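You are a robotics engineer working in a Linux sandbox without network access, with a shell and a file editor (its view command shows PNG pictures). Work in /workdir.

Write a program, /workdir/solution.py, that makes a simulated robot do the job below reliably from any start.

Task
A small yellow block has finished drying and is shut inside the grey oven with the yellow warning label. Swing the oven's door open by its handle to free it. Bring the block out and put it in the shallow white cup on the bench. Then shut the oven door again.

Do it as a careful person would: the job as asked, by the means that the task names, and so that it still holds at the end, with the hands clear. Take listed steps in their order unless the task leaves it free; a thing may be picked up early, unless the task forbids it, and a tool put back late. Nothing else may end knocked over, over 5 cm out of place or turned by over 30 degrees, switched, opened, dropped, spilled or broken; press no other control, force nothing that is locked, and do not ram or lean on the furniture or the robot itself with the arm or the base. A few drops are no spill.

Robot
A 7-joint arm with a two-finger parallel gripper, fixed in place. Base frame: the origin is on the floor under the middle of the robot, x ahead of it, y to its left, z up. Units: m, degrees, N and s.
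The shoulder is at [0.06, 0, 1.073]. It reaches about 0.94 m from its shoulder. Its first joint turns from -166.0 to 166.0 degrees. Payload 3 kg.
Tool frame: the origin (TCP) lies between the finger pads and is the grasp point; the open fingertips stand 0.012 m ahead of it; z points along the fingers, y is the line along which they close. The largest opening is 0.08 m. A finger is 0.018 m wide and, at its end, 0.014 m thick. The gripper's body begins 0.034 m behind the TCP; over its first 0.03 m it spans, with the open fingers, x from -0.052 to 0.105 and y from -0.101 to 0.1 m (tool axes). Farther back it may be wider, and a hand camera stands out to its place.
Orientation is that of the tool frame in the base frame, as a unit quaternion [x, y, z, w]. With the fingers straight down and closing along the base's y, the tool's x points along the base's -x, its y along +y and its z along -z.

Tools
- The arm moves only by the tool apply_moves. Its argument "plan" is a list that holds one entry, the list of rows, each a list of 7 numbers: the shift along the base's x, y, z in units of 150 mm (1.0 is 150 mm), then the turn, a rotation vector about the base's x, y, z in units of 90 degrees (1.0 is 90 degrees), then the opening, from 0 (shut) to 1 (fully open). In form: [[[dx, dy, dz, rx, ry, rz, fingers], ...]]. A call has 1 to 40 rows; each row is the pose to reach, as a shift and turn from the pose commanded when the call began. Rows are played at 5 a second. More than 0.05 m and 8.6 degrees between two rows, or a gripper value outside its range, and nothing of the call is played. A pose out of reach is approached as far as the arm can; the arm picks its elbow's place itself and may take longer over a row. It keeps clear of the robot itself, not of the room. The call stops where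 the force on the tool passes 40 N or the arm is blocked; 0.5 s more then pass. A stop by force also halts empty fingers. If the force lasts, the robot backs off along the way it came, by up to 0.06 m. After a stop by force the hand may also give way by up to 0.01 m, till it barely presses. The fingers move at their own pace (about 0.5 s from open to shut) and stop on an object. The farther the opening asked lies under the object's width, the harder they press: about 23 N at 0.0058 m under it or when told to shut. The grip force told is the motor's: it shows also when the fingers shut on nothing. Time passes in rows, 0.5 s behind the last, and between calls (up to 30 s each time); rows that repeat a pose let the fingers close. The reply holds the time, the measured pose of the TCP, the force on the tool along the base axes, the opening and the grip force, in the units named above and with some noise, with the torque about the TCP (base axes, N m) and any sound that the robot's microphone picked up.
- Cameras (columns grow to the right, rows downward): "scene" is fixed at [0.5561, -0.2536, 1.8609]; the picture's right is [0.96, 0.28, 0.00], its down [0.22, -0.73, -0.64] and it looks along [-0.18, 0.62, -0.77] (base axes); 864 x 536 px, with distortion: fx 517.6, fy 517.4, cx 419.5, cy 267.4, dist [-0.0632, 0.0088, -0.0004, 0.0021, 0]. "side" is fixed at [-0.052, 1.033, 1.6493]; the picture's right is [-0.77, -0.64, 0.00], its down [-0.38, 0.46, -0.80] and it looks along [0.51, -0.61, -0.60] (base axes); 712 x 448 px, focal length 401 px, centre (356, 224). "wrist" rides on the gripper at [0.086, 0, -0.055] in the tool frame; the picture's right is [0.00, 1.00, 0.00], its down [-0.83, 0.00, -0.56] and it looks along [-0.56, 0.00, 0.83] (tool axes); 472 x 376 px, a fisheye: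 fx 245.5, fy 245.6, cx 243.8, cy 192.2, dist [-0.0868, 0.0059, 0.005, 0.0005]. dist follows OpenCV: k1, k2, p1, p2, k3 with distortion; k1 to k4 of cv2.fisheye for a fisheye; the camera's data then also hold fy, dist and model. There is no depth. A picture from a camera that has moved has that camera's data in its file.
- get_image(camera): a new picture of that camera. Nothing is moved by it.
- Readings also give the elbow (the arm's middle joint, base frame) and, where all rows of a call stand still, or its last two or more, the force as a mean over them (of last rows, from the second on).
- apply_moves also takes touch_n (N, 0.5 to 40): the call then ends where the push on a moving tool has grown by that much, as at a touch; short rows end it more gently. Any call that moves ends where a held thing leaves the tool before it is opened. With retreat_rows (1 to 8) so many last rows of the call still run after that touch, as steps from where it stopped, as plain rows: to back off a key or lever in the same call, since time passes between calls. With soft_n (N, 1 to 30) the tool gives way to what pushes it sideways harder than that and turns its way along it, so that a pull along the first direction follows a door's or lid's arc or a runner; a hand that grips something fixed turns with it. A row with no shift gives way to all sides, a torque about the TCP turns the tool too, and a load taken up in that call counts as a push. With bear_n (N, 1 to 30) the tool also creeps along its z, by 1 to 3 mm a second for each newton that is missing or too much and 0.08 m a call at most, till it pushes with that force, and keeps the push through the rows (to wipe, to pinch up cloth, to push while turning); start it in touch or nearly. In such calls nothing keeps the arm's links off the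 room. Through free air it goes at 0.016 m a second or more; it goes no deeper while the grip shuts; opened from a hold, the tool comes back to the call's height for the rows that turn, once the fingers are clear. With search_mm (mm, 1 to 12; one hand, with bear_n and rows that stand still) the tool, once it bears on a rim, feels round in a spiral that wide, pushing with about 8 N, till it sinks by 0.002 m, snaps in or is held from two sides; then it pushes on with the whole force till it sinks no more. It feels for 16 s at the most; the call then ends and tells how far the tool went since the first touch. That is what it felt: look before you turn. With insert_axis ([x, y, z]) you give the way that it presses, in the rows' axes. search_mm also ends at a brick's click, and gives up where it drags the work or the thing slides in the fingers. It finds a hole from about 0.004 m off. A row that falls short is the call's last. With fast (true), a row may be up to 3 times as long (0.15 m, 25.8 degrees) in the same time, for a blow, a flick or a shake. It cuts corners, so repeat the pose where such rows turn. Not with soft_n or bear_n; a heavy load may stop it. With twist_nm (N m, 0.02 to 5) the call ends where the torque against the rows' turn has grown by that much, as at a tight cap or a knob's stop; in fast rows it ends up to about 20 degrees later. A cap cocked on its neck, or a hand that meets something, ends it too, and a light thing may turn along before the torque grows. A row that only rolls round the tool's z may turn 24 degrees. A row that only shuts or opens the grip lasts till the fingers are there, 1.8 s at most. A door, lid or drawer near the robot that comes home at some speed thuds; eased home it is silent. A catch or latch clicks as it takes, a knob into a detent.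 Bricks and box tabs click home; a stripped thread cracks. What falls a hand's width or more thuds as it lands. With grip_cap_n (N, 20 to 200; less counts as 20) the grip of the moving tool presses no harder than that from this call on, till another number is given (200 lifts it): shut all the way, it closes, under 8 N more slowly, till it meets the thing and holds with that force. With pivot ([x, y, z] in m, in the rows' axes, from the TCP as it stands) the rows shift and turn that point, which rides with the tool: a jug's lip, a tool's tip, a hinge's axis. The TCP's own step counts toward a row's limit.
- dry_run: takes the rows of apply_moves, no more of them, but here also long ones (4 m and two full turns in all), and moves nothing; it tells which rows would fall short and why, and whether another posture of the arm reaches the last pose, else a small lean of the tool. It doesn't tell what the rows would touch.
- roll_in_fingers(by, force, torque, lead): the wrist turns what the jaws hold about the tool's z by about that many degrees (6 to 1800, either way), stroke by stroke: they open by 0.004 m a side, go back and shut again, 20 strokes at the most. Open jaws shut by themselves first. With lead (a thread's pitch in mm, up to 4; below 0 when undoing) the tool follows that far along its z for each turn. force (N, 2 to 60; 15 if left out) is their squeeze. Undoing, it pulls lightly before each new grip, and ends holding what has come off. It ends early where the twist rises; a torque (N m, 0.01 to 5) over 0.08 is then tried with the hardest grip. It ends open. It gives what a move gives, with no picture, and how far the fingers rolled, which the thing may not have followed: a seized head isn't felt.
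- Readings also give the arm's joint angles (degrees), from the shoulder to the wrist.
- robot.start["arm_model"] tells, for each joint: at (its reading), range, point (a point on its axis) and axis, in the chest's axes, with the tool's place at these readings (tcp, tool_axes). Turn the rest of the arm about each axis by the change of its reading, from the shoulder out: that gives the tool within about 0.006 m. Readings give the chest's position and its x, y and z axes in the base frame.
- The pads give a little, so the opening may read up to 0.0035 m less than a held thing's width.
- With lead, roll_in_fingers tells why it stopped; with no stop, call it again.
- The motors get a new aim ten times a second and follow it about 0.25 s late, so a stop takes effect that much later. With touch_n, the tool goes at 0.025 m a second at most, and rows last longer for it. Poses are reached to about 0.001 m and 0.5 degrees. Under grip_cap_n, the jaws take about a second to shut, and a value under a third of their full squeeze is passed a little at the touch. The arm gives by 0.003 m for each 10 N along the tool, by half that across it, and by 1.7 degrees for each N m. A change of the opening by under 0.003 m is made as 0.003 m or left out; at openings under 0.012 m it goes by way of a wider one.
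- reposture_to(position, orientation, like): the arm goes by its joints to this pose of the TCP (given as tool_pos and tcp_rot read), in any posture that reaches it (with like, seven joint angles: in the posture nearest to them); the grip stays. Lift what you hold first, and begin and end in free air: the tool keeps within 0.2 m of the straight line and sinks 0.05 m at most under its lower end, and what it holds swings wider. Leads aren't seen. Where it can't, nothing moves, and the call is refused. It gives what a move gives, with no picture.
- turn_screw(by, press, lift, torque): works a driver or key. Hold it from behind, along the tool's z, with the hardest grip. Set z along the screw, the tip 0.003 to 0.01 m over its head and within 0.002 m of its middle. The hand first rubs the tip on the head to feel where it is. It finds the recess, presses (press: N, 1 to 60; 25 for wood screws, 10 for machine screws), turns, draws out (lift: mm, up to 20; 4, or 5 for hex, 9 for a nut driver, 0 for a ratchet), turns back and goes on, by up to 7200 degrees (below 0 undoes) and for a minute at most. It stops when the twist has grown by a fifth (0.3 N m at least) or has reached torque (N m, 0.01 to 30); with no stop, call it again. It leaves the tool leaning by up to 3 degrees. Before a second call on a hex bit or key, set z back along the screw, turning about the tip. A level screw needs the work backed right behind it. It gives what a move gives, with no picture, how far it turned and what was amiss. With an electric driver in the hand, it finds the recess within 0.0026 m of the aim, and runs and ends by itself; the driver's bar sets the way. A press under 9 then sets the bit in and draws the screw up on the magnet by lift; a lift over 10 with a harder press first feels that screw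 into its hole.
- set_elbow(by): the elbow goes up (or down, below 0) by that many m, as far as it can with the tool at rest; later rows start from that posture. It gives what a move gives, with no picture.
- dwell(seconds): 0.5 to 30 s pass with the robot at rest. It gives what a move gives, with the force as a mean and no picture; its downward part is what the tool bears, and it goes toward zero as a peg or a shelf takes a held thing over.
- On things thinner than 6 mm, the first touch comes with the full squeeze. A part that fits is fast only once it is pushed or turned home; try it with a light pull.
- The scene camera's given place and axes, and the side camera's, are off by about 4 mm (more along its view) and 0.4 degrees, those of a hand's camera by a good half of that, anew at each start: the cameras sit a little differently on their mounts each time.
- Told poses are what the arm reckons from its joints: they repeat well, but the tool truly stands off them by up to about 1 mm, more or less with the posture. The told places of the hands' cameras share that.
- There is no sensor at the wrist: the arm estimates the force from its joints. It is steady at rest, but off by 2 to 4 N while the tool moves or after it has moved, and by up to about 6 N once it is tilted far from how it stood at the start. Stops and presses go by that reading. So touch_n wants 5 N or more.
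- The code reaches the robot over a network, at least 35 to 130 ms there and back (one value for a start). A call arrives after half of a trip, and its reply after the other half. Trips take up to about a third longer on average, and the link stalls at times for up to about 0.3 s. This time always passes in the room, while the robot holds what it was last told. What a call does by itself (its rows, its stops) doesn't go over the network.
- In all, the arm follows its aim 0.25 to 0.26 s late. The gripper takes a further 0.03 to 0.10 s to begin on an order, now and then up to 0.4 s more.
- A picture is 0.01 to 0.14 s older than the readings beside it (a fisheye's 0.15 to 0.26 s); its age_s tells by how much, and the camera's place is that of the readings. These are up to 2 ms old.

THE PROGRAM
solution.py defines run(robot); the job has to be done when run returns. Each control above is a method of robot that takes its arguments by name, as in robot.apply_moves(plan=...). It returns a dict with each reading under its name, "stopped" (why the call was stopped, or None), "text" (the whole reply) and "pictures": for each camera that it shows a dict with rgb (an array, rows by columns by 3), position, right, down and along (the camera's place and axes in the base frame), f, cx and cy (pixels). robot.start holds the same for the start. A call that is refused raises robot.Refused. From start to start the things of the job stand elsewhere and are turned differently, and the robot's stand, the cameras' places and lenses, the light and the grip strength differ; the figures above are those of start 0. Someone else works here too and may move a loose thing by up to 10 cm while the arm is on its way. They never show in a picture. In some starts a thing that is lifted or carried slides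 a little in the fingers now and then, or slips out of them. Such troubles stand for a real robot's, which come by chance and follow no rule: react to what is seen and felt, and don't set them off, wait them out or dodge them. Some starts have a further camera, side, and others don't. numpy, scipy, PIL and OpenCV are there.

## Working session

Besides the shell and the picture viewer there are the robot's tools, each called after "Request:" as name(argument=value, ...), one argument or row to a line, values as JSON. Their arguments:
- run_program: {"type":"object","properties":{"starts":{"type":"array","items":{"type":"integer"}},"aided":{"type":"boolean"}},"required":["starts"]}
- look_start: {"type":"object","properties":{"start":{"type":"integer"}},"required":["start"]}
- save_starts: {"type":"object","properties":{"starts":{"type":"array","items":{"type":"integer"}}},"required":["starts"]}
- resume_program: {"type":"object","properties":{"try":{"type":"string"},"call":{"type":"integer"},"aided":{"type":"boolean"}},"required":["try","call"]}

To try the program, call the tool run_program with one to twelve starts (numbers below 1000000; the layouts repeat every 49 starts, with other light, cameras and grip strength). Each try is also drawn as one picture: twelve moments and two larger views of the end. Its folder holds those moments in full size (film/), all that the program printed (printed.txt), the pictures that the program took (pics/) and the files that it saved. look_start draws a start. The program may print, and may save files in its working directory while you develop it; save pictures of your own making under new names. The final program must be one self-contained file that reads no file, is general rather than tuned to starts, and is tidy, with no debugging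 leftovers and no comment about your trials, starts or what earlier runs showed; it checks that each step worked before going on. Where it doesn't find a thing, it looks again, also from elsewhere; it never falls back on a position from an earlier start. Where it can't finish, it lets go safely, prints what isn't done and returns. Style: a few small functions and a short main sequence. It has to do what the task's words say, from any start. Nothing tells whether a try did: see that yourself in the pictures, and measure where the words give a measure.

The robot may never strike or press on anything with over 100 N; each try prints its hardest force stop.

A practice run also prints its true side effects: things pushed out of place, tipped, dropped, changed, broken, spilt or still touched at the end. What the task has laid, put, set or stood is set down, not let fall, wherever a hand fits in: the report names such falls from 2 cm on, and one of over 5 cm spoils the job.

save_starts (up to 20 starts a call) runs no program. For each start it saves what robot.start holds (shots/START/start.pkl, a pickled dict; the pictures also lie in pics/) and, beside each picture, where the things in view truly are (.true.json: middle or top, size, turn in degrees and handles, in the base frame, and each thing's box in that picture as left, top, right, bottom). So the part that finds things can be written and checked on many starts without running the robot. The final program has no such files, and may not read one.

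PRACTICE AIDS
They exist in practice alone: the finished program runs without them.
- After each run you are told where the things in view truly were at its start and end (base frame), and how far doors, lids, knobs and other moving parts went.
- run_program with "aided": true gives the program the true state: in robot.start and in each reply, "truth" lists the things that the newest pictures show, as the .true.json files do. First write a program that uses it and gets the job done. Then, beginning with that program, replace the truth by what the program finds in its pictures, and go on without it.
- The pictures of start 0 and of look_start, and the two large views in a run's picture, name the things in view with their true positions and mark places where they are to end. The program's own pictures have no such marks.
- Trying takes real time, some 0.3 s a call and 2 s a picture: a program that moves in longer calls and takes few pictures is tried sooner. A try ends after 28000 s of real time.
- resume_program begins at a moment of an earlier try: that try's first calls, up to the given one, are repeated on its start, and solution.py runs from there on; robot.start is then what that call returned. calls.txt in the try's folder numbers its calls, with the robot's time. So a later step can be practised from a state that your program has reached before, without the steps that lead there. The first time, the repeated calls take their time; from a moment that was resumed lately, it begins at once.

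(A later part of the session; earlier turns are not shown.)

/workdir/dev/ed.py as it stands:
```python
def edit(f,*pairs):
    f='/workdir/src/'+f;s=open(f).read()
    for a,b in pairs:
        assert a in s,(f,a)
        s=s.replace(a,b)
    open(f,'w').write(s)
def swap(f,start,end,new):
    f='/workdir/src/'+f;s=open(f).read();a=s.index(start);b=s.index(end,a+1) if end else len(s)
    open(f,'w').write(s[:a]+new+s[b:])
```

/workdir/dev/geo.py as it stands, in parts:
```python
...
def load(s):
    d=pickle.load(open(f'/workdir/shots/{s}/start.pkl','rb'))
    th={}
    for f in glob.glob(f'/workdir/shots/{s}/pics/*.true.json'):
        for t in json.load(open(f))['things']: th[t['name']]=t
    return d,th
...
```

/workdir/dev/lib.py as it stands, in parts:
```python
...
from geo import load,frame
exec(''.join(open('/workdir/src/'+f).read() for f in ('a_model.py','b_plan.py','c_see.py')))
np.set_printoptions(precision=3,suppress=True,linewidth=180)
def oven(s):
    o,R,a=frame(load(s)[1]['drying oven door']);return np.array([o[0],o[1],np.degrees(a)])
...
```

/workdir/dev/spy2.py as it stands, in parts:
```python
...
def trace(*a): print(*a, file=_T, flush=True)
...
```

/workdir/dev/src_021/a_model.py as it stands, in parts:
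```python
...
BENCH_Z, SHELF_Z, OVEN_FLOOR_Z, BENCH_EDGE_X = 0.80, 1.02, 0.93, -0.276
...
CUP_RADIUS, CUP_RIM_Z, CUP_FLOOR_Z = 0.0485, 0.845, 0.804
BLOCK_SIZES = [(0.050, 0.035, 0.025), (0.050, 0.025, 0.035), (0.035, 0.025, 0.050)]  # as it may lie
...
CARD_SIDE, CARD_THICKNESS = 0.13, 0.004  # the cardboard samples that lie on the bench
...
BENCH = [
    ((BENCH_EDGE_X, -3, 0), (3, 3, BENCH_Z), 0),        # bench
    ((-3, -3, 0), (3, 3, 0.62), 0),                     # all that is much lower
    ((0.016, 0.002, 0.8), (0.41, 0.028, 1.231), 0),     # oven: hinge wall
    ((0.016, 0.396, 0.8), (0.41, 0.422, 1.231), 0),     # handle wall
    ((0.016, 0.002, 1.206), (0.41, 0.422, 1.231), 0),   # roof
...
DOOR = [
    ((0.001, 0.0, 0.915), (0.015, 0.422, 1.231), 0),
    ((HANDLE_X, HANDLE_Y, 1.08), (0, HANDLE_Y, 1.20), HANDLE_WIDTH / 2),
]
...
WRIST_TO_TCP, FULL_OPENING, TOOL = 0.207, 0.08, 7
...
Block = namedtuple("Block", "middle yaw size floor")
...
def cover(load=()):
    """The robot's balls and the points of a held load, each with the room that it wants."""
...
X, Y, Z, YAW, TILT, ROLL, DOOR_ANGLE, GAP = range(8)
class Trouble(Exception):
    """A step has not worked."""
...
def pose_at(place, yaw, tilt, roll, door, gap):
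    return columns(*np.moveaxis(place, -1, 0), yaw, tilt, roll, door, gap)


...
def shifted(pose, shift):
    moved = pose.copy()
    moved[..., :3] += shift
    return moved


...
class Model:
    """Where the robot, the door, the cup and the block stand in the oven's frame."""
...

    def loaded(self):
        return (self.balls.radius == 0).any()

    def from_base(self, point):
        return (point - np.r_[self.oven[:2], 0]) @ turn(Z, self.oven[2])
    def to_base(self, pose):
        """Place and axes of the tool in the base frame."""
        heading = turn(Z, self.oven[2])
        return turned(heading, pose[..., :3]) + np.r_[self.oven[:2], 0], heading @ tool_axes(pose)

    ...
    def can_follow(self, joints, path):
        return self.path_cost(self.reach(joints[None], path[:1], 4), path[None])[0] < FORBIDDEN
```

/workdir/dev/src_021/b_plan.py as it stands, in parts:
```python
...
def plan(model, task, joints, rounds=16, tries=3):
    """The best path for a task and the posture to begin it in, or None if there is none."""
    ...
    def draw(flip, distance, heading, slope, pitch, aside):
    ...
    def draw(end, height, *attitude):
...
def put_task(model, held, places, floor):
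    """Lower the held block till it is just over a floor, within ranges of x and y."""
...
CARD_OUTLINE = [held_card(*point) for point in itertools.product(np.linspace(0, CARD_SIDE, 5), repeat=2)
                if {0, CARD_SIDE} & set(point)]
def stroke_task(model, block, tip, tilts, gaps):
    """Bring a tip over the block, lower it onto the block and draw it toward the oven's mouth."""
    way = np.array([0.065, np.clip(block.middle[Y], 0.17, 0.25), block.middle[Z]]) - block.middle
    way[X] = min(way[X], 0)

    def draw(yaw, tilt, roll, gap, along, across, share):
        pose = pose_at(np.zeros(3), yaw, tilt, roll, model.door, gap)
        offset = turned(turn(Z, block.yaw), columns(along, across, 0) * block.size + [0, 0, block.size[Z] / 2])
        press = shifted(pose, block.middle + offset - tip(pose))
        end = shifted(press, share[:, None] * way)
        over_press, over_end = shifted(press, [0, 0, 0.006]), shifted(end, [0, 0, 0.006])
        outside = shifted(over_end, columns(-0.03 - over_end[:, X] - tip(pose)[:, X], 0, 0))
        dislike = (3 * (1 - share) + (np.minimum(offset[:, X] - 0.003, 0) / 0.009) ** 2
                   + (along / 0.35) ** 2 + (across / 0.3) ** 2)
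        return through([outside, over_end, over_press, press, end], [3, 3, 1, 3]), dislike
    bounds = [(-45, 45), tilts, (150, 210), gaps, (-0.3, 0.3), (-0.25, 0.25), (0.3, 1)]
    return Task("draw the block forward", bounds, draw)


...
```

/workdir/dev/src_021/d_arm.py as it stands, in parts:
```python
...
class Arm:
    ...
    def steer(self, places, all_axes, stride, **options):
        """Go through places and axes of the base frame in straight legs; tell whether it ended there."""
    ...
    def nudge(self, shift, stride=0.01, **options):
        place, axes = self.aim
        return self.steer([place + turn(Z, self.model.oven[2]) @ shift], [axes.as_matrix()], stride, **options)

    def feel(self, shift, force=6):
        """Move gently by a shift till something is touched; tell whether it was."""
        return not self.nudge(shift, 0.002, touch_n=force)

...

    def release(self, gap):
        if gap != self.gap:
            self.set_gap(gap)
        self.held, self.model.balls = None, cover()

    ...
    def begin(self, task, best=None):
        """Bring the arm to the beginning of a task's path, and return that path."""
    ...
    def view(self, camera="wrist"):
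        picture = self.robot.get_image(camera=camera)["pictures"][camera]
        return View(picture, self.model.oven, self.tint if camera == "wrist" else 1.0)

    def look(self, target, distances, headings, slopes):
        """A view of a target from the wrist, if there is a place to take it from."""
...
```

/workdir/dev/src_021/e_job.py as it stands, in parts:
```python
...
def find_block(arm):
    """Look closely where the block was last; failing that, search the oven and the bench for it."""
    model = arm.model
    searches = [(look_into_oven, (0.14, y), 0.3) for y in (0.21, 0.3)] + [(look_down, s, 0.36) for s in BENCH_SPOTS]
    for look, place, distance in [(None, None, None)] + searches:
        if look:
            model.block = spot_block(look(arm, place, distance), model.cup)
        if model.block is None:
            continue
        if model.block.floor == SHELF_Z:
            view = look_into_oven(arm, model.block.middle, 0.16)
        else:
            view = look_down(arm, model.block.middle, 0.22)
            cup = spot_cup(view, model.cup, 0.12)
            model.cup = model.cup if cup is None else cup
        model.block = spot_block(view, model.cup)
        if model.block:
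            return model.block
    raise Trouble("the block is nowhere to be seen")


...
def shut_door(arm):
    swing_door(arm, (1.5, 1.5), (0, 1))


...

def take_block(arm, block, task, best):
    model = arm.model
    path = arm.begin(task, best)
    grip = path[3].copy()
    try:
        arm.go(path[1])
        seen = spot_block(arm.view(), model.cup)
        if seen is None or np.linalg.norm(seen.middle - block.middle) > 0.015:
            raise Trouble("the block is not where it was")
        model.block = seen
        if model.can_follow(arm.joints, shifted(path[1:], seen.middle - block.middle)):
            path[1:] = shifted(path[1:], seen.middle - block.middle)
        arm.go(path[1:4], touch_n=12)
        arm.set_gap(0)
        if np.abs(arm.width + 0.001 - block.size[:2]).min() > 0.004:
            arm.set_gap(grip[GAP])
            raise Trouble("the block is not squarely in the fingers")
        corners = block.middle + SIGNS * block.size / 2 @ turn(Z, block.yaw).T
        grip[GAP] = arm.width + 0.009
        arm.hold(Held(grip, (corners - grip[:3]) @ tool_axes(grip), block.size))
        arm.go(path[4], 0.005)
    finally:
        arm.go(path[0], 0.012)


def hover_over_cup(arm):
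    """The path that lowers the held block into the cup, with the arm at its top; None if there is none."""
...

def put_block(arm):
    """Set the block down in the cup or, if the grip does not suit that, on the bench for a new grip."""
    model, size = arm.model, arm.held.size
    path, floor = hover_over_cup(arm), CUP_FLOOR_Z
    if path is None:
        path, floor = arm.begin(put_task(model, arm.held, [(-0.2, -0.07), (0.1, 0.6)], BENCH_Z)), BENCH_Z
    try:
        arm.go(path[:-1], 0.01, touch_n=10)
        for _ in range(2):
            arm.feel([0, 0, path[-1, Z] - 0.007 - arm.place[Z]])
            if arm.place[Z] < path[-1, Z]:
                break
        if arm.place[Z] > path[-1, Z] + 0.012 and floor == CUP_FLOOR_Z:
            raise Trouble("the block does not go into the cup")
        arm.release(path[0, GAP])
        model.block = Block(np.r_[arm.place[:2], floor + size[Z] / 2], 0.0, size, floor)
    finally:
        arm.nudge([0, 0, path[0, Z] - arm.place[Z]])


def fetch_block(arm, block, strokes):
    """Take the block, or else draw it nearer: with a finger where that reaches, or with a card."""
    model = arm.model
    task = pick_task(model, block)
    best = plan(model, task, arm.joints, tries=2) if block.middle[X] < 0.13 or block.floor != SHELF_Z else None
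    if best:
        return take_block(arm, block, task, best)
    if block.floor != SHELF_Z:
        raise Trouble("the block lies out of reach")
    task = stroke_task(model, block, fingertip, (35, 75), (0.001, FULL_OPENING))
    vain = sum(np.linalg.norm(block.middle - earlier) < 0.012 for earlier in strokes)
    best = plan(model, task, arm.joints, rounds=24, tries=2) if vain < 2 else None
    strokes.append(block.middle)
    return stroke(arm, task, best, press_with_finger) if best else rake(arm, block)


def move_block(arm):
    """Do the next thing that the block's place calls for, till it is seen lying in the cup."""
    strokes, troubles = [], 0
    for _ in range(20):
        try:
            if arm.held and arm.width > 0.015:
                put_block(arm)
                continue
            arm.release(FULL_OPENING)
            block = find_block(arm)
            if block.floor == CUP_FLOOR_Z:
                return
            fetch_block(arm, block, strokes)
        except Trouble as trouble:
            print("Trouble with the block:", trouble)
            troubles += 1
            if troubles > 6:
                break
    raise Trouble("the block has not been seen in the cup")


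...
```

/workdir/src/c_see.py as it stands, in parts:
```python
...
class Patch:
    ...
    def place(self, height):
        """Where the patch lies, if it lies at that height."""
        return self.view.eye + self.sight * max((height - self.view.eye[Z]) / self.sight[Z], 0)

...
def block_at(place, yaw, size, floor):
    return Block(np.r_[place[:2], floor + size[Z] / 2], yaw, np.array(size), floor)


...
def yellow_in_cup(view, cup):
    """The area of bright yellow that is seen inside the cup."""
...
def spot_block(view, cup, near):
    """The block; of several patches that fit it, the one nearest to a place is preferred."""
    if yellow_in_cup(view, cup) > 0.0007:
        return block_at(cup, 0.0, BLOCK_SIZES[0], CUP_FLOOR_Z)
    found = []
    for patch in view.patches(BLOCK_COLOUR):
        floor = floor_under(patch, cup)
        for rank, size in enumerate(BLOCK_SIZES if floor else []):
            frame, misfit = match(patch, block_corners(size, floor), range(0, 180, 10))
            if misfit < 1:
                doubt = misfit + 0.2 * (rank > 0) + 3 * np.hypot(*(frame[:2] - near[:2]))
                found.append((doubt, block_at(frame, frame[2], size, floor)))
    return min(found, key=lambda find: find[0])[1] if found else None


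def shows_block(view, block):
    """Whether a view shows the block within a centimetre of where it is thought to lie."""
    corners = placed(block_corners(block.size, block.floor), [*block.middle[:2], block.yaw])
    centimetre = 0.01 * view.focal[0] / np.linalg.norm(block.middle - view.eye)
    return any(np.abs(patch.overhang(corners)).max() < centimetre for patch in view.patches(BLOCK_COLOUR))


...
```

```bash
cd /workdir/dev; cat > e10.py <<'E'
from ed import *
edit('c_see.py',('if yellow_in_cup(view, cup) > 0.0007:','if 0.0007 < yellow_in_cup(view, cup) < 0.003:'))
edit('b_plan.py',
('''    def draw(yaw, tilt, roll, gap, along, across, share):
        pose = pose_at(np.zeros(3), yaw, tilt, roll, model.door, gap)
''','''    def draw(yaw, tilt, roll, gap, along, across, share):
        roll = 180 + roll + np.copysign(5, roll)  # a corner takes the block along; a level edge slips
        pose = pose_at(np.zeros(3), yaw, tilt, roll, model.door, gap)
'''),('tilts, (150, 210), gaps','tilts, (-25, 25), gaps'))
edit('e_job.py',
('''            model.block = spot_block(look(arm, place, distance), model.cup)
''','''            model.block = spot_block(look(arm, place, distance), model.cup, place)
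'''),
('model.block = spot_block(view, model.cup)','model.block = spot_block(view, model.cup, model.block.middle)'),
('''        seen = spot_block(arm.view(), model.cup)
        if seen is None or np.linalg.norm(seen.middle - block.middle) > 0.015:
            raise Trouble("the block is not where it was")
        model.block = seen
        if model.can_follow(arm.joints, shifted(path[1:], seen.middle - block.middle)):
            path[1:] = shifted(path[1:], seen.middle - block.middle)
''','''        if not shows_block(arm.view(), block):
            raise Trouble("the block is not where it was")
'''),
('''def take_block(arm, block, task, best):
    model = arm.model
''','''def take_block(arm, block, task, best):
'''),
('(1.5, 1.5), (0, 1))','(1.5, 1.5), (0, 1.5))'))
swap('e_job.py','def put_block','def fetch_block','''def lower_block(arm, path, floor):
    """Lower the held block till it stands, and let go; tell whether it got down to that floor."""
    try:
        if arm.steer(*arm.model.to_base(path[:-1]), 0.01, touch_n=10):
            for _ in range(2):
                if arm.place[Z] > path[-1, Z]:
                    arm.feel([0, 0, path[-1, Z] - 0.007 - arm.place[Z]])
        if arm.place[Z] < path[-1, Z] + (0.012 if floor == CUP_FLOOR_Z else 0.025) or not arm.loaded():
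            arm.model.block = block_at(arm.place, 0.0, arm.held.size, floor)
            arm.release(path[0, GAP])
    finally:
        arm.nudge([0, 0, path[0, Z] - arm.place[Z]])
    return arm.held is None


def put_block(arm):
    """Set the block down in the cup or, if the grip does not suit that, on the bench for a new grip."""
    path = hover_over_cup(arm) if arm.held.grip[TILT] < 35 else None
    if path is None or not lower_block(arm, path, CUP_FLOOR_Z):
        path = arm.begin(put_task(arm.model, arm.held, [(-0.2, -0.07), (0.1, 0.6)], BENCH_Z))
        if not lower_block(arm, path, BENCH_Z):
            raise Trouble("something is in the block's way")


''')
edit('e_job.py',
('''            if arm.held and arm.width > 0.015:
                put_block(arm)
                continue
''','''            if arm.loaded():
                put_block(arm)
                continue
            if arm.held:
                print("The block has slipped from the fingers.")
                arm.model.block = block_at(arm.place, 0.0, arm.held.size, BENCH_Z)
'''),
('''        if arm.held and arm.width > 0.015:
''','''        if arm.loaded():
'''))
edit('d_arm.py',('''    def release(self, gap):''','''    def loaded(self):
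        return self.held is not None and self.width > 0.015

    def release(self, gap):'''))
E
python3 e10.py; cat > c16.py <<'E'
from lib import *
B=pickle.load(open('blocks.pkl','rb'))
part=int(sys.argv[1])
for s in (29,1,11,12,37,32,5,19,25,24,13)[part::2]:
    s0=s if s in B else s+49
    d=load(s)[0];m=Model(np.array([.06,0,1.073]));m.oven=oven(s);m.bench_boxes,m.door_boxes=BENCH,DOOR;m.door=100.
    b=Block(np.array(B[s0][0]),B[s0][1],np.array(BLOCK_SIZES[0]),SHELF_Z);m.block=b;q=np.array(d['joint angles'])
    f=plan(m,stroke_task(m,b,fingertip,(35,75),(0.001,FULL_OPENING)),q,rounds=24,tries=2)
    m.balls=cover(CARD_OUTLINE)
    c=plan(m,stroke_task(m,b,card_tip,(55,76),(CARD_THICKNESS,)*2),q)
    print(s,b.middle[:2],'finger',f and (round(f.cost,1),f.numbers),'card',c and (round(c.cost,1),c.numbers),flush=True)
E
export OMP_NUM_THREADS=1; (python3 c16.py 0 > a0.txt & python3 c16.py 1 > a1.txt; wait); cat a0.txt a1.txt | sed 's/np.float64//g; s/array//g'
```

```text
29 [0.202 0.078] finger None card ((1.1), ([-30.548,  72.877,  16.07 ,   0.004,   0.038,  -0.031,   1.   ]))
11 [0.145 0.361] finger None card ((0.9), ([ 1.292, 73.823,  0.214,  0.004,  0.011,  0.042,  1.   ]))
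37 [0.231 0.244] finger None card ((2.8), ([ -5.367,  72.752, -16.048,   0.004,   0.023,  -0.007,   0.705]))
5 [0.247 0.14 ] finger None card ((4.8), ([-10.126,  70.863, -20.665,   0.004,  -0.065,  -0.062,   0.516]))
25 [0.246 0.335] finger None card ((10.8), ([27.128, 73.897,  4.675,  0.004, -0.3  , -0.156,  0.39 ]))
13 [0.191 0.307] finger ((3.4), ([-17.607,  71.423,  -1.482,   0.08 ,  -0.114,   0.007,   0.708])) card ((1.0), ([ 27.553,  72.554, -25.   ,   0.004,   0.004,  -0.041,   1.   ]))
1 [0.189 0.061] finger None card ((1.2), ([-30.418,  72.882, -15.3  ,   0.004,   0.001,   0.045,   1.   ]))
12 [0.255 0.274] finger None card ((2.8), ([ -2.341,  72.895, -15.401,   0.004,   0.033,  -0.002,   0.709]))
32 [0.264 0.322] finger None card ((4.2), ([27.364, 72.925, -6.903,  0.004, -0.036, -0.037,  0.5  ]))
19 [0.254 0.158] finger None card ((5.6), ([ -8.851,  72.119, -15.08 ,   0.004,  -0.117,  -0.045,   0.487]))
24 [0.168 0.335] finger ((3.4), ([-6.542, 69.796, -0.066,  0.08 , -0.106, -0.126,  0.961])) card ((0.9), ([ 28.543,  73.043, -21.887,   0.004,   0.043,  -0.022,   1.   ]))
```

```bash
cd /workdir; cat src/*.py dev/spy2.py > solution.py; python3 -m pyflakes solution.py 2>/dev/null | head; cat > dev/tr.sh <<'E'
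#!/bin/bash
# compact trace of a run
grep -v "a place to look from', (" /workdir/runs/$1/trace.txt | sed 's/np.float64//g; s/array//g; s/the force on the tool changed.*lies on the r[a-z]*//; s/, (\[0.05 , 0.035, 0.025\])//; s/; the commanded pose is now the measured one//' | cut -c1-${2:-150}
E
cat > dev/sm.sh <<'E'
#!/bin/bash
for d in /workdir/runs/$1_*; do echo "== $(basename $d): $(grep -c ' stroke ' $d/trace.txt) strokes, $(grep -c 'rake_with_card' $d/trace.txt) rakes, $(grep -c ' take_block ' $d/trace.txt) takes, $(grep -c REFUSED $d/trace.txt) refused, Fmax $(grep -o 'Fmax [0-9]*' $d/trace.txt | cut -d' ' -f2 | sort -n | tail -1), $(tail -1 $d/trace.txt), door $(grep spot_door $d/trace.txt | tail -1 | sed 's/np.float64//g; s/array//g' | cut -d' ' -f3-14 | cut -c1-50)"; cut -c1-170 $d/printed.txt | grep -v "^The block lies in the cup"; done
E
chmod +x dev/*.sh
```

```text
(no output)
```

Request:
run_program(
  starts=[78,60,81,74,73,88],
)

```text
start 78: the program ran to its end; ended at 436 s after 207 calls; force stops 0; side effects: none; picture: runs/024_start78/film.png
truly, at the start (base frame, m): drying oven door middle [0.651, -0.506, 1.073], turned to 0.0 degrees (shut 0.0, open 110.0); glue cup top [0.85, -0.243, 0.804], turned 39.0 degrees
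truly, at the end (base frame, m): drying oven door middle [0.651, -0.506, 1.073], turned to -0.0 degrees (shut 0.0, open 110.0); glue block middle [0.854, -0.243, 0.816], turned -14.0 degrees; glue cup top [0.85, -0.242, 0.804], turned 39.0 degrees; small made-up carton front flap middle [0.837, -0.639, 1.554], turned to 100.0 degrees (shut 0.0, open 150.0); small made-up carton middle [0.89, -0.692, 1.47], turned -135.0 degrees; drying oven power switch middle [0.758, -0.405, 0.864], turned to -12.0 degrees (shut -12.0, open 12.0)
truly, parts that move: drying oven door turns from 0 (shut) to 110 (open) degrees: 0 at the start, 0 to 104.6 on the way, -0 at the end; small made-up carton front flap turns from 0 (shut) to 150 (open) degrees: 100 at the start, 100 to 100 on the way, 100 at the end; drying oven power switch turns from -12 (shut) to 12 (open) degrees: -12 at the start, -12 to -12 on the way, -12 at the end; sample balance side door slides from 0 (shut) to 108 (open) mm: 0 at the start, 0 to 0 on the way, 0 at the end; sample balance tare button slides from 0 (shut) to 2 (open) mm: -0 at the start, -0 to -0 on the way, -0 at the end; drying oven wall switch turns from -12 (shut) to 12 (open) degrees: 12 at the start, 12 to 12 on the way, 12 at the end; sample clamp lever turns from 0 (shut) to 80 (open) degrees: 0 at the start, 0 to 0 on the way, 0 at the end; sample clamp ring slides from 0 (shut) to 42 (open) mm: 0 at the start, 0 to 0 on the way, 0 at the end
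The block lies in the cup and the oven is shut.

start 60: the program ran to its end; ended at 326 s after 157 calls; force stops 5, the hardest at 58 N; side effects: sample was pushed out of place; picture: runs/024_start60/film.png
truly, at the start (base frame, m): drying oven door middle [0.869, 0.202, 1.073], turned to 0.0 degrees (shut 0.0, open 110.0); glue cup top [0.74, 0.425, 0.804], turned -79.0 degrees
truly, at the end (base frame, m): drying oven door middle [0.655, -0.057, 1.073], turned to 104.6 degrees (shut 0.0, open 110.0); glue block middle [0.797, 0.256, 0.812], turned 100.0 degrees; glue cup top [0.74, 0.425, 0.804], turned -79.0 degrees; board sample middle [0.695, 0.12, 0.802], turned -98.0 degrees; drying oven power switch middle [0.873, 0.35, 0.864], turned to -12.0 degrees (shut -12.0, open 12.0); glue cup middle [0.74, 0.425, 0.823], turned -79.0 degrees; board sample middle [0.688, -0.13, 0.802], turned -90.0 degrees
truly, parts that move: drying oven door turns from 0 (shut) to 110 (open) degrees: 0 at the start, 0 to 104.6 on the way, 104.6 at the end; small made-up carton front flap turns from 0 (shut) to 150 (open) degrees: 100 at the start, 100 to 100 on the way, 100 at the end; drying oven power switch turns from -12 (shut) to 12 (open) degrees: -12 at the start, -12 to -12 on the way, -12 at the end; sample balance side door slides from 0 (shut) to 108 (open) mm: 0 at the start, 0 to 0 on the way, 0 at the end; sample balance tare button slides from 0 (shut) to 2 (open) mm: -0 at the start, -0 to -0 on the way, -0 at the end; sample clamp lever turns from 0 (shut) to 80 (open) degrees: 0 at the start, 0 to 0 on the way, 0 at the end; sample clamp ring slides from 0 (shut) to 42 (open) mm: 0 at the start, 0 to 0 on the way, 0 at the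 end; pressure gauge needle turns from 0 (shut) to 270 (open) degrees: -0 at the start, -0 to -0 on the way, -0 at the end
Trouble with the block: the arm was stopped on its way: the force on the tool passed its limit at 40 N (the readings are from after the stop); the commanded pose is now the measured one
Trouble with the block: the arm was stopped on its way: the force on the tool passed its limit at 58 N (the readings are from after the stop); the commanded pose is now the measured one
Trouble with the block: the arm was stopped on its way: the force on the tool passed its limit at 54 N (the readings are from after the stop); the commanded pose is now the measured one
Trouble with the block: the arm was stopped on its way: the force on the tool passed its limit at 44 N (the readings are from after the stop); the commanded pose is now the measured one
Trouble with the block: the arm was stopped on its way: the force on the tool passed its limit at 40 N (the readings are from after the stop); the commanded pose is now the measured one
Trouble with the block: no cardboard sample is to be seen
Trouble with the block: the block is not where it was
Not done: put the block into the cup, shut the door (the block has not been seen in the cup).

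start 81: the program ran to its end; ended at 433 s after 213 calls; force stops 0; side effects: none; picture: runs/024_start81/film.png
truly, at the start (base frame, m): drying oven door middle [0.819, 0.152, 1.073], turned to 0.0 degrees (shut 0.0, open 110.0); glue cup top [0.715, 0.455, 0.804], turned -91.0 degrees
truly, at the end (base frame, m): drying oven door middle [0.819, 0.152, 1.073], turned to -0.0 degrees (shut 0.0, open 110.0); glue block middle [0.715, 0.451, 0.816], turned 49.0 degrees; glue cup top [0.716, 0.453, 0.804], turned -91.0 degrees; small made-up carton front flap middle [1.044, 0.19, 1.554], turned to 100.0 degrees (shut 0.0, open 150.0); small made-up carton middle [1.118, 0.19, 1.47], turned -90.0 degrees
truly, parts that move: drying oven door turns from 0 (shut) to 110 (open) degrees: 0 at the start, 0 to 104.7 on the way, -0 at the end; small made-up carton front flap turns from 0 (shut) to 150 (open) degrees: 100 at the start, 100 to 100 on the way, 100 at the end; drying oven power switch turns from -12 (shut) to 12 (open) degrees: -12 at the start, -12 to -12 on the way, -12 at the end; small made-up carton right flap turns from 0 (shut) to 150 (open) degrees: 100 at the start, 100 to 100 on the way, 100 at the end; sample balance side door slides from 0 (shut) to 108 (open) mm: 0 at the start, 0 to 0 on the way, 0 at the end; sample balance tare button slides from 0 (shut) to 2 (open) mm: -0 at the start, -0 to -0 on the way, -0 at the end; sample clamp lever turns from 0 (shut) to 80 (open) degrees: 0 at the start, 0 to 0 on the way, 0 at the end; pressure gauge needle turns from 0 (shut) to 270 (open) degrees: -0 at the start, -0 to -0 on the way, -0 at the end
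The block lies in the cup and the oven is shut.

start 74: the program ran to its end; ended at 614 s after 289 calls; force stops 0; side effects: none; picture: runs/024_start74/film.png
truly, at the start (base frame, m): drying oven door middle [0.869, 0.102, 1.073], turned to 0.0 degrees (shut 0.0, open 110.0); glue cup top [0.795, 0.286, 0.804], turned 83.0 degrees
truly, at the end (base frame, m): drying oven door middle [0.868, 0.102, 1.073], turned to 0.0 degrees (shut 0.0, open 110.0); glue block middle [0.796, 0.284, 0.816], turned -160.0 degrees; glue cup top [0.795, 0.284, 0.804], turned 83.0 degrees; small made-up carton front flap middle [1.094, 0.14, 1.554], turned to 100.0 degrees (shut 0.0, open 150.0); small made-up carton middle [1.168, 0.14, 1.47], turned -90.0 degrees; drying oven power switch middle [0.873, 0.25, 0.864], turned to -12.0 degrees (shut -12.0, open 12.0)
truly, parts that move: drying oven door turns from 0 (shut) to 110 (open) degrees: 0 at the start, 0 to 104.6 on the way, 0 at the end; small made-up carton front flap turns from 0 (shut) to 150 (open) degrees: 100 at the start, 100 to 100 on the way, 100 at the end; drying oven power switch turns from -12 (shut) to 12 (open) degrees: -12 at the start, -12 to -12 on the way, -12 at the end; small made-up carton right flap turns from 0 (shut) to 150 (open) degrees: 100 at the start, 100 to 100 on the way, 100 at the end; sample balance side door slides from 0 (shut) to 108 (open) mm: 0 at the start, 0 to 0 on the way, 0 at the end; sample balance tare button slides from 0 (shut) to 2 (open) mm: -0 at the start, -0 to -0 on the way, -0 at the end; pressure gauge needle turns from 0 (shut) to 270 (open) degrees: -0 at the start, -0 to -0 on the way, -0 at the end; sample clamp lever turns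 from 0 (shut) to 80 (open) degrees: 0 at the start, 0 to 0 on the way, 0 at the end
The block lies in the cup and the oven is shut.

start 73: the program ran to its end; ended at 262 s after 129 calls; force stops 0; side effects: none; picture: runs/024_start73/film.png
truly, at the start (base frame, m): drying oven door middle [0.819, 0.152, 1.073], turned to 0.0 degrees (shut 0.0, open 110.0); glue cup top [0.676, 0.412, 0.804], turned 95.0 degrees
truly, at the end (base frame, m): drying oven door middle [0.819, 0.152, 1.073], turned to -0.0 degrees (shut 0.0, open 110.0); glue block middle [0.683, 0.408, 0.816], turned -126.0 degrees; glue cup top [0.679, 0.409, 0.804], turned 96.0 degrees; small made-up carton middle [1.118, 0.19, 1.47], turned -90.0 degrees; drying oven power switch middle [0.823, 0.3, 0.864], turned to -12.0 degrees (shut -12.0, open 12.0)
truly, parts that move: drying oven door turns from 0 (shut) to 110 (open) degrees: 0 at the start, 0 to 104.8 on the way, -0 at the end; drying oven power switch turns from -12 (shut) to 12 (open) degrees: -12 at the start, -12 to -12 on the way, -12 at the end; sample balance side door slides from 0 (shut) to 108 (open) mm: 0 at the start, 0 to 0 on the way, 0 at the end; sample balance tare button slides from 0 (shut) to 2 (open) mm: -0 at the start, -0 to -0 on the way, -0 at the end; sample clamp lever turns from 0 (shut) to 80 (open) degrees: 0 at the start, 0 to 0 on the way, 0 at the end; meter switch turns from -12 (shut) to 12 (open) degrees: -12 at the start, -12 to -12 on the way, -12 at the end
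The block lies in the cup and the oven is shut.

start 88: the program ran to its end; ended at 265 s after 132 calls; force stops 0; side effects: none; picture: runs/024_start88/film.png
truly, at the start (base frame, m): drying oven door middle [0.718, -0.148, 1.073], turned to 0.0 degrees (shut 0.0, open 110.0); glue cup top [0.857, 0.136, 0.804], turned 32.0 degrees
truly, at the end (base frame, m): drying oven door middle [0.718, -0.148, 1.073], turned to 0.0 degrees (shut 0.0, open 110.0); glue block middle [0.86, 0.135, 0.816], turned 126.0 degrees; glue cup top [0.858, 0.137, 0.804], turned 32.0 degrees; small made-up carton front flap middle [0.944, -0.11, 1.554], turned to 100.0 degrees (shut 0.0, open 150.0); small made-up carton middle [1.018, -0.11, 1.47], turned -90.0 degrees; drying oven power switch middle [0.723, 0.0, 0.864], turned to -12.0 degrees (shut -12.0, open 12.0)
truly, parts that move: drying oven door turns from 0 (shut) to 110 (open) degrees: 0 at the start, 0 to 95.5 on the way, 0 at the end; small made-up carton front flap turns from 0 (shut) to 150 (open) degrees: 100 at the start, 100 to 100 on the way, 100 at the end; drying oven power switch turns from -12 (shut) to 12 (open) degrees: -12 at the start, -12 to -12 on the way, -12 at the end; sample balance side door slides from 0 (shut) to 108 (open) mm: 0 at the start, 0 to 0 on the way, 0 at the end; sample balance tare button slides from 0 (shut) to 2 (open) mm: -0 at the start, -0 to -0 on the way, -0 at the end; small made-up carton left flap turns from 0 (shut) to 150 (open) degrees: 100 at the start, 100 to 100 on the way, 100 at the end; small made-up carton right flap turns from 0 (shut) to 150 (open) degrees: 100 at the start, 100 to 100 on the way, 100 at the end; small made-up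 carton back flap turns from 0 (shut) to 150 (open) degrees: 100 at the start, 100 to 100 on the way, 100 at the end
Trouble with the block: the arm was stopped on its way: the held thing left the tool; the commanded pose is now the measured one
The block has slipped from the fingers.
The block lies in the cup and the oven is shut.
```

```bash
cd /workdir; dev/sm.sh 024
```

```text
== 024_start60: 1 strokes, 1 rakes, 2 takes, 0 refused, Fmax 15, cpu 83 calls 158, door ((105.8), (([  0.001,  -0.002, 105.195]), (0.07499
Trouble with the block: the arm was stopped on its way: the force on the tool passed its limit at 40 N (the readings are from after the stop); the commanded pose is now t
Trouble with the block: the arm was stopped on its way: the force on the tool passed its limit at 58 N (the readings are from after the stop); the commanded pose is now t
Trouble with the block: the arm was stopped on its way: the force on the tool passed its limit at 54 N (the readings are from after the stop); the commanded pose is now t
Trouble with the block: the arm was stopped on its way: the force on the tool passed its limit at 44 N (the readings are from after the stop); the commanded pose is now t
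Trouble with the block: the arm was stopped on its way: the force on the tool passed its limit at 40 N (the readings are from after the stop); the commanded pose is now t
Trouble with the block: no cardboard sample is to be seen
Trouble with the block: the block is not where it was
Not done: put the block into the cup, shut the door (the block has not been seen in the cup).
== 024_start73: 1 strokes, 0 rakes, 2 takes, 0 refused, Fmax 6, cpu 55 calls 130, door ((0.8), (([-0.001, -0.001,  0.405]), (0.0719594017
== 024_start74: 2 strokes, 2 rakes, 2 takes, 0 refused, Fmax 10, cpu 118 calls 290, door ((0.2), (([ 0.001, -0.001,  0.346]), (0.0631833947
== 024_start78: 1 strokes, 1 rakes, 2 takes, 0 refused, Fmax 8, cpu 83 calls 208, door ((0.0), (([ 0.001, -0.   ,  0.11 ]), (0.0672349495
== 024_start81: 2 strokes, 1 rakes, 2 takes, 0 refused, Fmax 9, cpu 89 calls 214, door ((-0.2), (([ 0.003, -0.001,  0.327]), (0.074485318
== 024_start88: 1 strokes, 0 rakes, 2 takes, 0 refused, Fmax 10, cpu 61 calls 133, door ((1.0), (([-0.001,  0.   , -0.136]), (0.0824884041
Trouble with the block: the arm was stopped on its way: the held thing left the tool; the commanded pose is now the measured one
The block has slipped from the fingers.
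```

```bash
cd /workdir; dev/tr.sh 024_start60 190
```

```text
4 spot_door ((0.2), (([ 0.003, -0.004, -0.003]), (0.07769829307208097)), 'believed 0.0') 0.1s
8 spot_door ((-1.4), (([ 0.002, -0.006, -0.01 ]), (0.06733743715609611)), 'believed 0.0') 0.1s
8 find_oven [ 0.861 -0.009 -0.011] 4.6s
12 spot_cup [-0.118  0.434  0.845] 0.1s
12 plan ('swing the door', ((1.1), [105.0, 1.178, 52.092, 36.041, 51.542, 12.051, 6.623, -1.167], [67, 29, -48, 88, 14, 21, 10])) 3.8s
29 pull_handle ('Fmax 7', 0.0399) 5.7s
34 spot_door ((105.8), (([  0.001,  -0.002, 105.195]), (0.0749976962947256)), 'believed 105.0') 0.2s
38 spot_block (([0.145, 0.362, 1.032]), 92) 0.1s
42 spot_block (([0.148, 0.361, 1.032]), 90) 0.1s
42 plan ('draw the block forward', None) 3.5s
  STOP 43 reposture_to None the force on the tool passed its limit at 40 N (the readings are from after the stop); the commanded pose is n [-3.7, -5.2, 2.4] 0.0741
  STOP 44 reposture_to None the force on the tool passed its limit at 58 N (the readings are from after the stop); the commanded pose is n [-1.7, -1.8, -0.3] 0.069
  STOP 45 reposture_to None the force on the tool passed its limit at 54 N (the readings are from after the stop); the commanded pose is n [-11.9, -8.6, 4.1] 0.0631
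  STOP 46 reposture_to None the force on the tool passed its limit at 44 N (the readings are from after the stop); the commanded pose is n [-5.5, 1.2, 2.1] 0.0595
  STOP 51 reposture_to None the force on the tool passed its limit at 40 N (the readings are from after the stop); the commanded pose is n [-6.3, -1.4, 2.1] 0.0597
58 spot_block (([0.149, 0.361, 1.032]), 90) 0.1s
58 plan ('draw the block forward', None) 3.2s
67 spot_card [-0.174 -0.319 -0.016] 0.1s
67 plan ('slide the card', ((2.4), [23.198, -0.36], [-82, 59, 61, 101, -62, 37, 4])) 1.4s
  STOP 73 apply_moves 5 stopped in row 5:  [-1.7, -0.7, 2.4] 0.0595
80 spot_card [-0.252 -0.319 -0.101] 0.1s
80 slide_card ('Fmax 15', 0.0796) 5.8s
80 plan ('take the card', ((0.5), [-0.343], [-111, 63, 51, 132, 88, 46, 89])) 1.0s
90 plan ('draw the block forward', ((1.2), [4.345, 72.901, -3.006, 0.004, -0.01, -0.039, 1.0], [-9, 13, 30, 115, -139, 27, -47])) 2.1s
103 stroke ('Fmax 6', 0.0032) 4.6s
  STOP 104 reposture_to None the held thing left the tool [-4.3, -1.4, 5.6] 0.0
106 rake_with_card TROUBLE the arm was stopped on its way: the held thing left the tool
111 spot_card None 0.1s
115 spot_card None 0.1s
120 spot_card None 0.1s
127 spot_block (([0.063, 0.252, 1.032]), 87) 0.1s
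127 plan ('take the block', ((3.9), [-1.442, 41.047, -0.242, 51.672, 0.004], [6, 36, 17, 73, -40, 38, 45])) 1.4s
138 take_block ('Fmax 7', 0.0494) 2.1s
138 plan ('set the block down', ((1.5), [-0.123, 0.245, 10.47, -5.438], [6, 32, 10, 108, -53, 8, 53])) 1.3s
145 put_block ('Fmax 7', 0.0584) 3.4s
150 spot_cup [-0.122  0.432  0.845] 0.1s
150 spot_block (([-0.124,  0.245,  0.812]), 101) 0.1s
150 plan ('take the block', ((0.4), [-0.167, 1.178, 1.017, 90.0, 0.005], [26, 38, -8, 84, 7, 58, 94])) 1.6s
157 take_block TROUBLE the block is not where it was
cpu 83 calls 158
```

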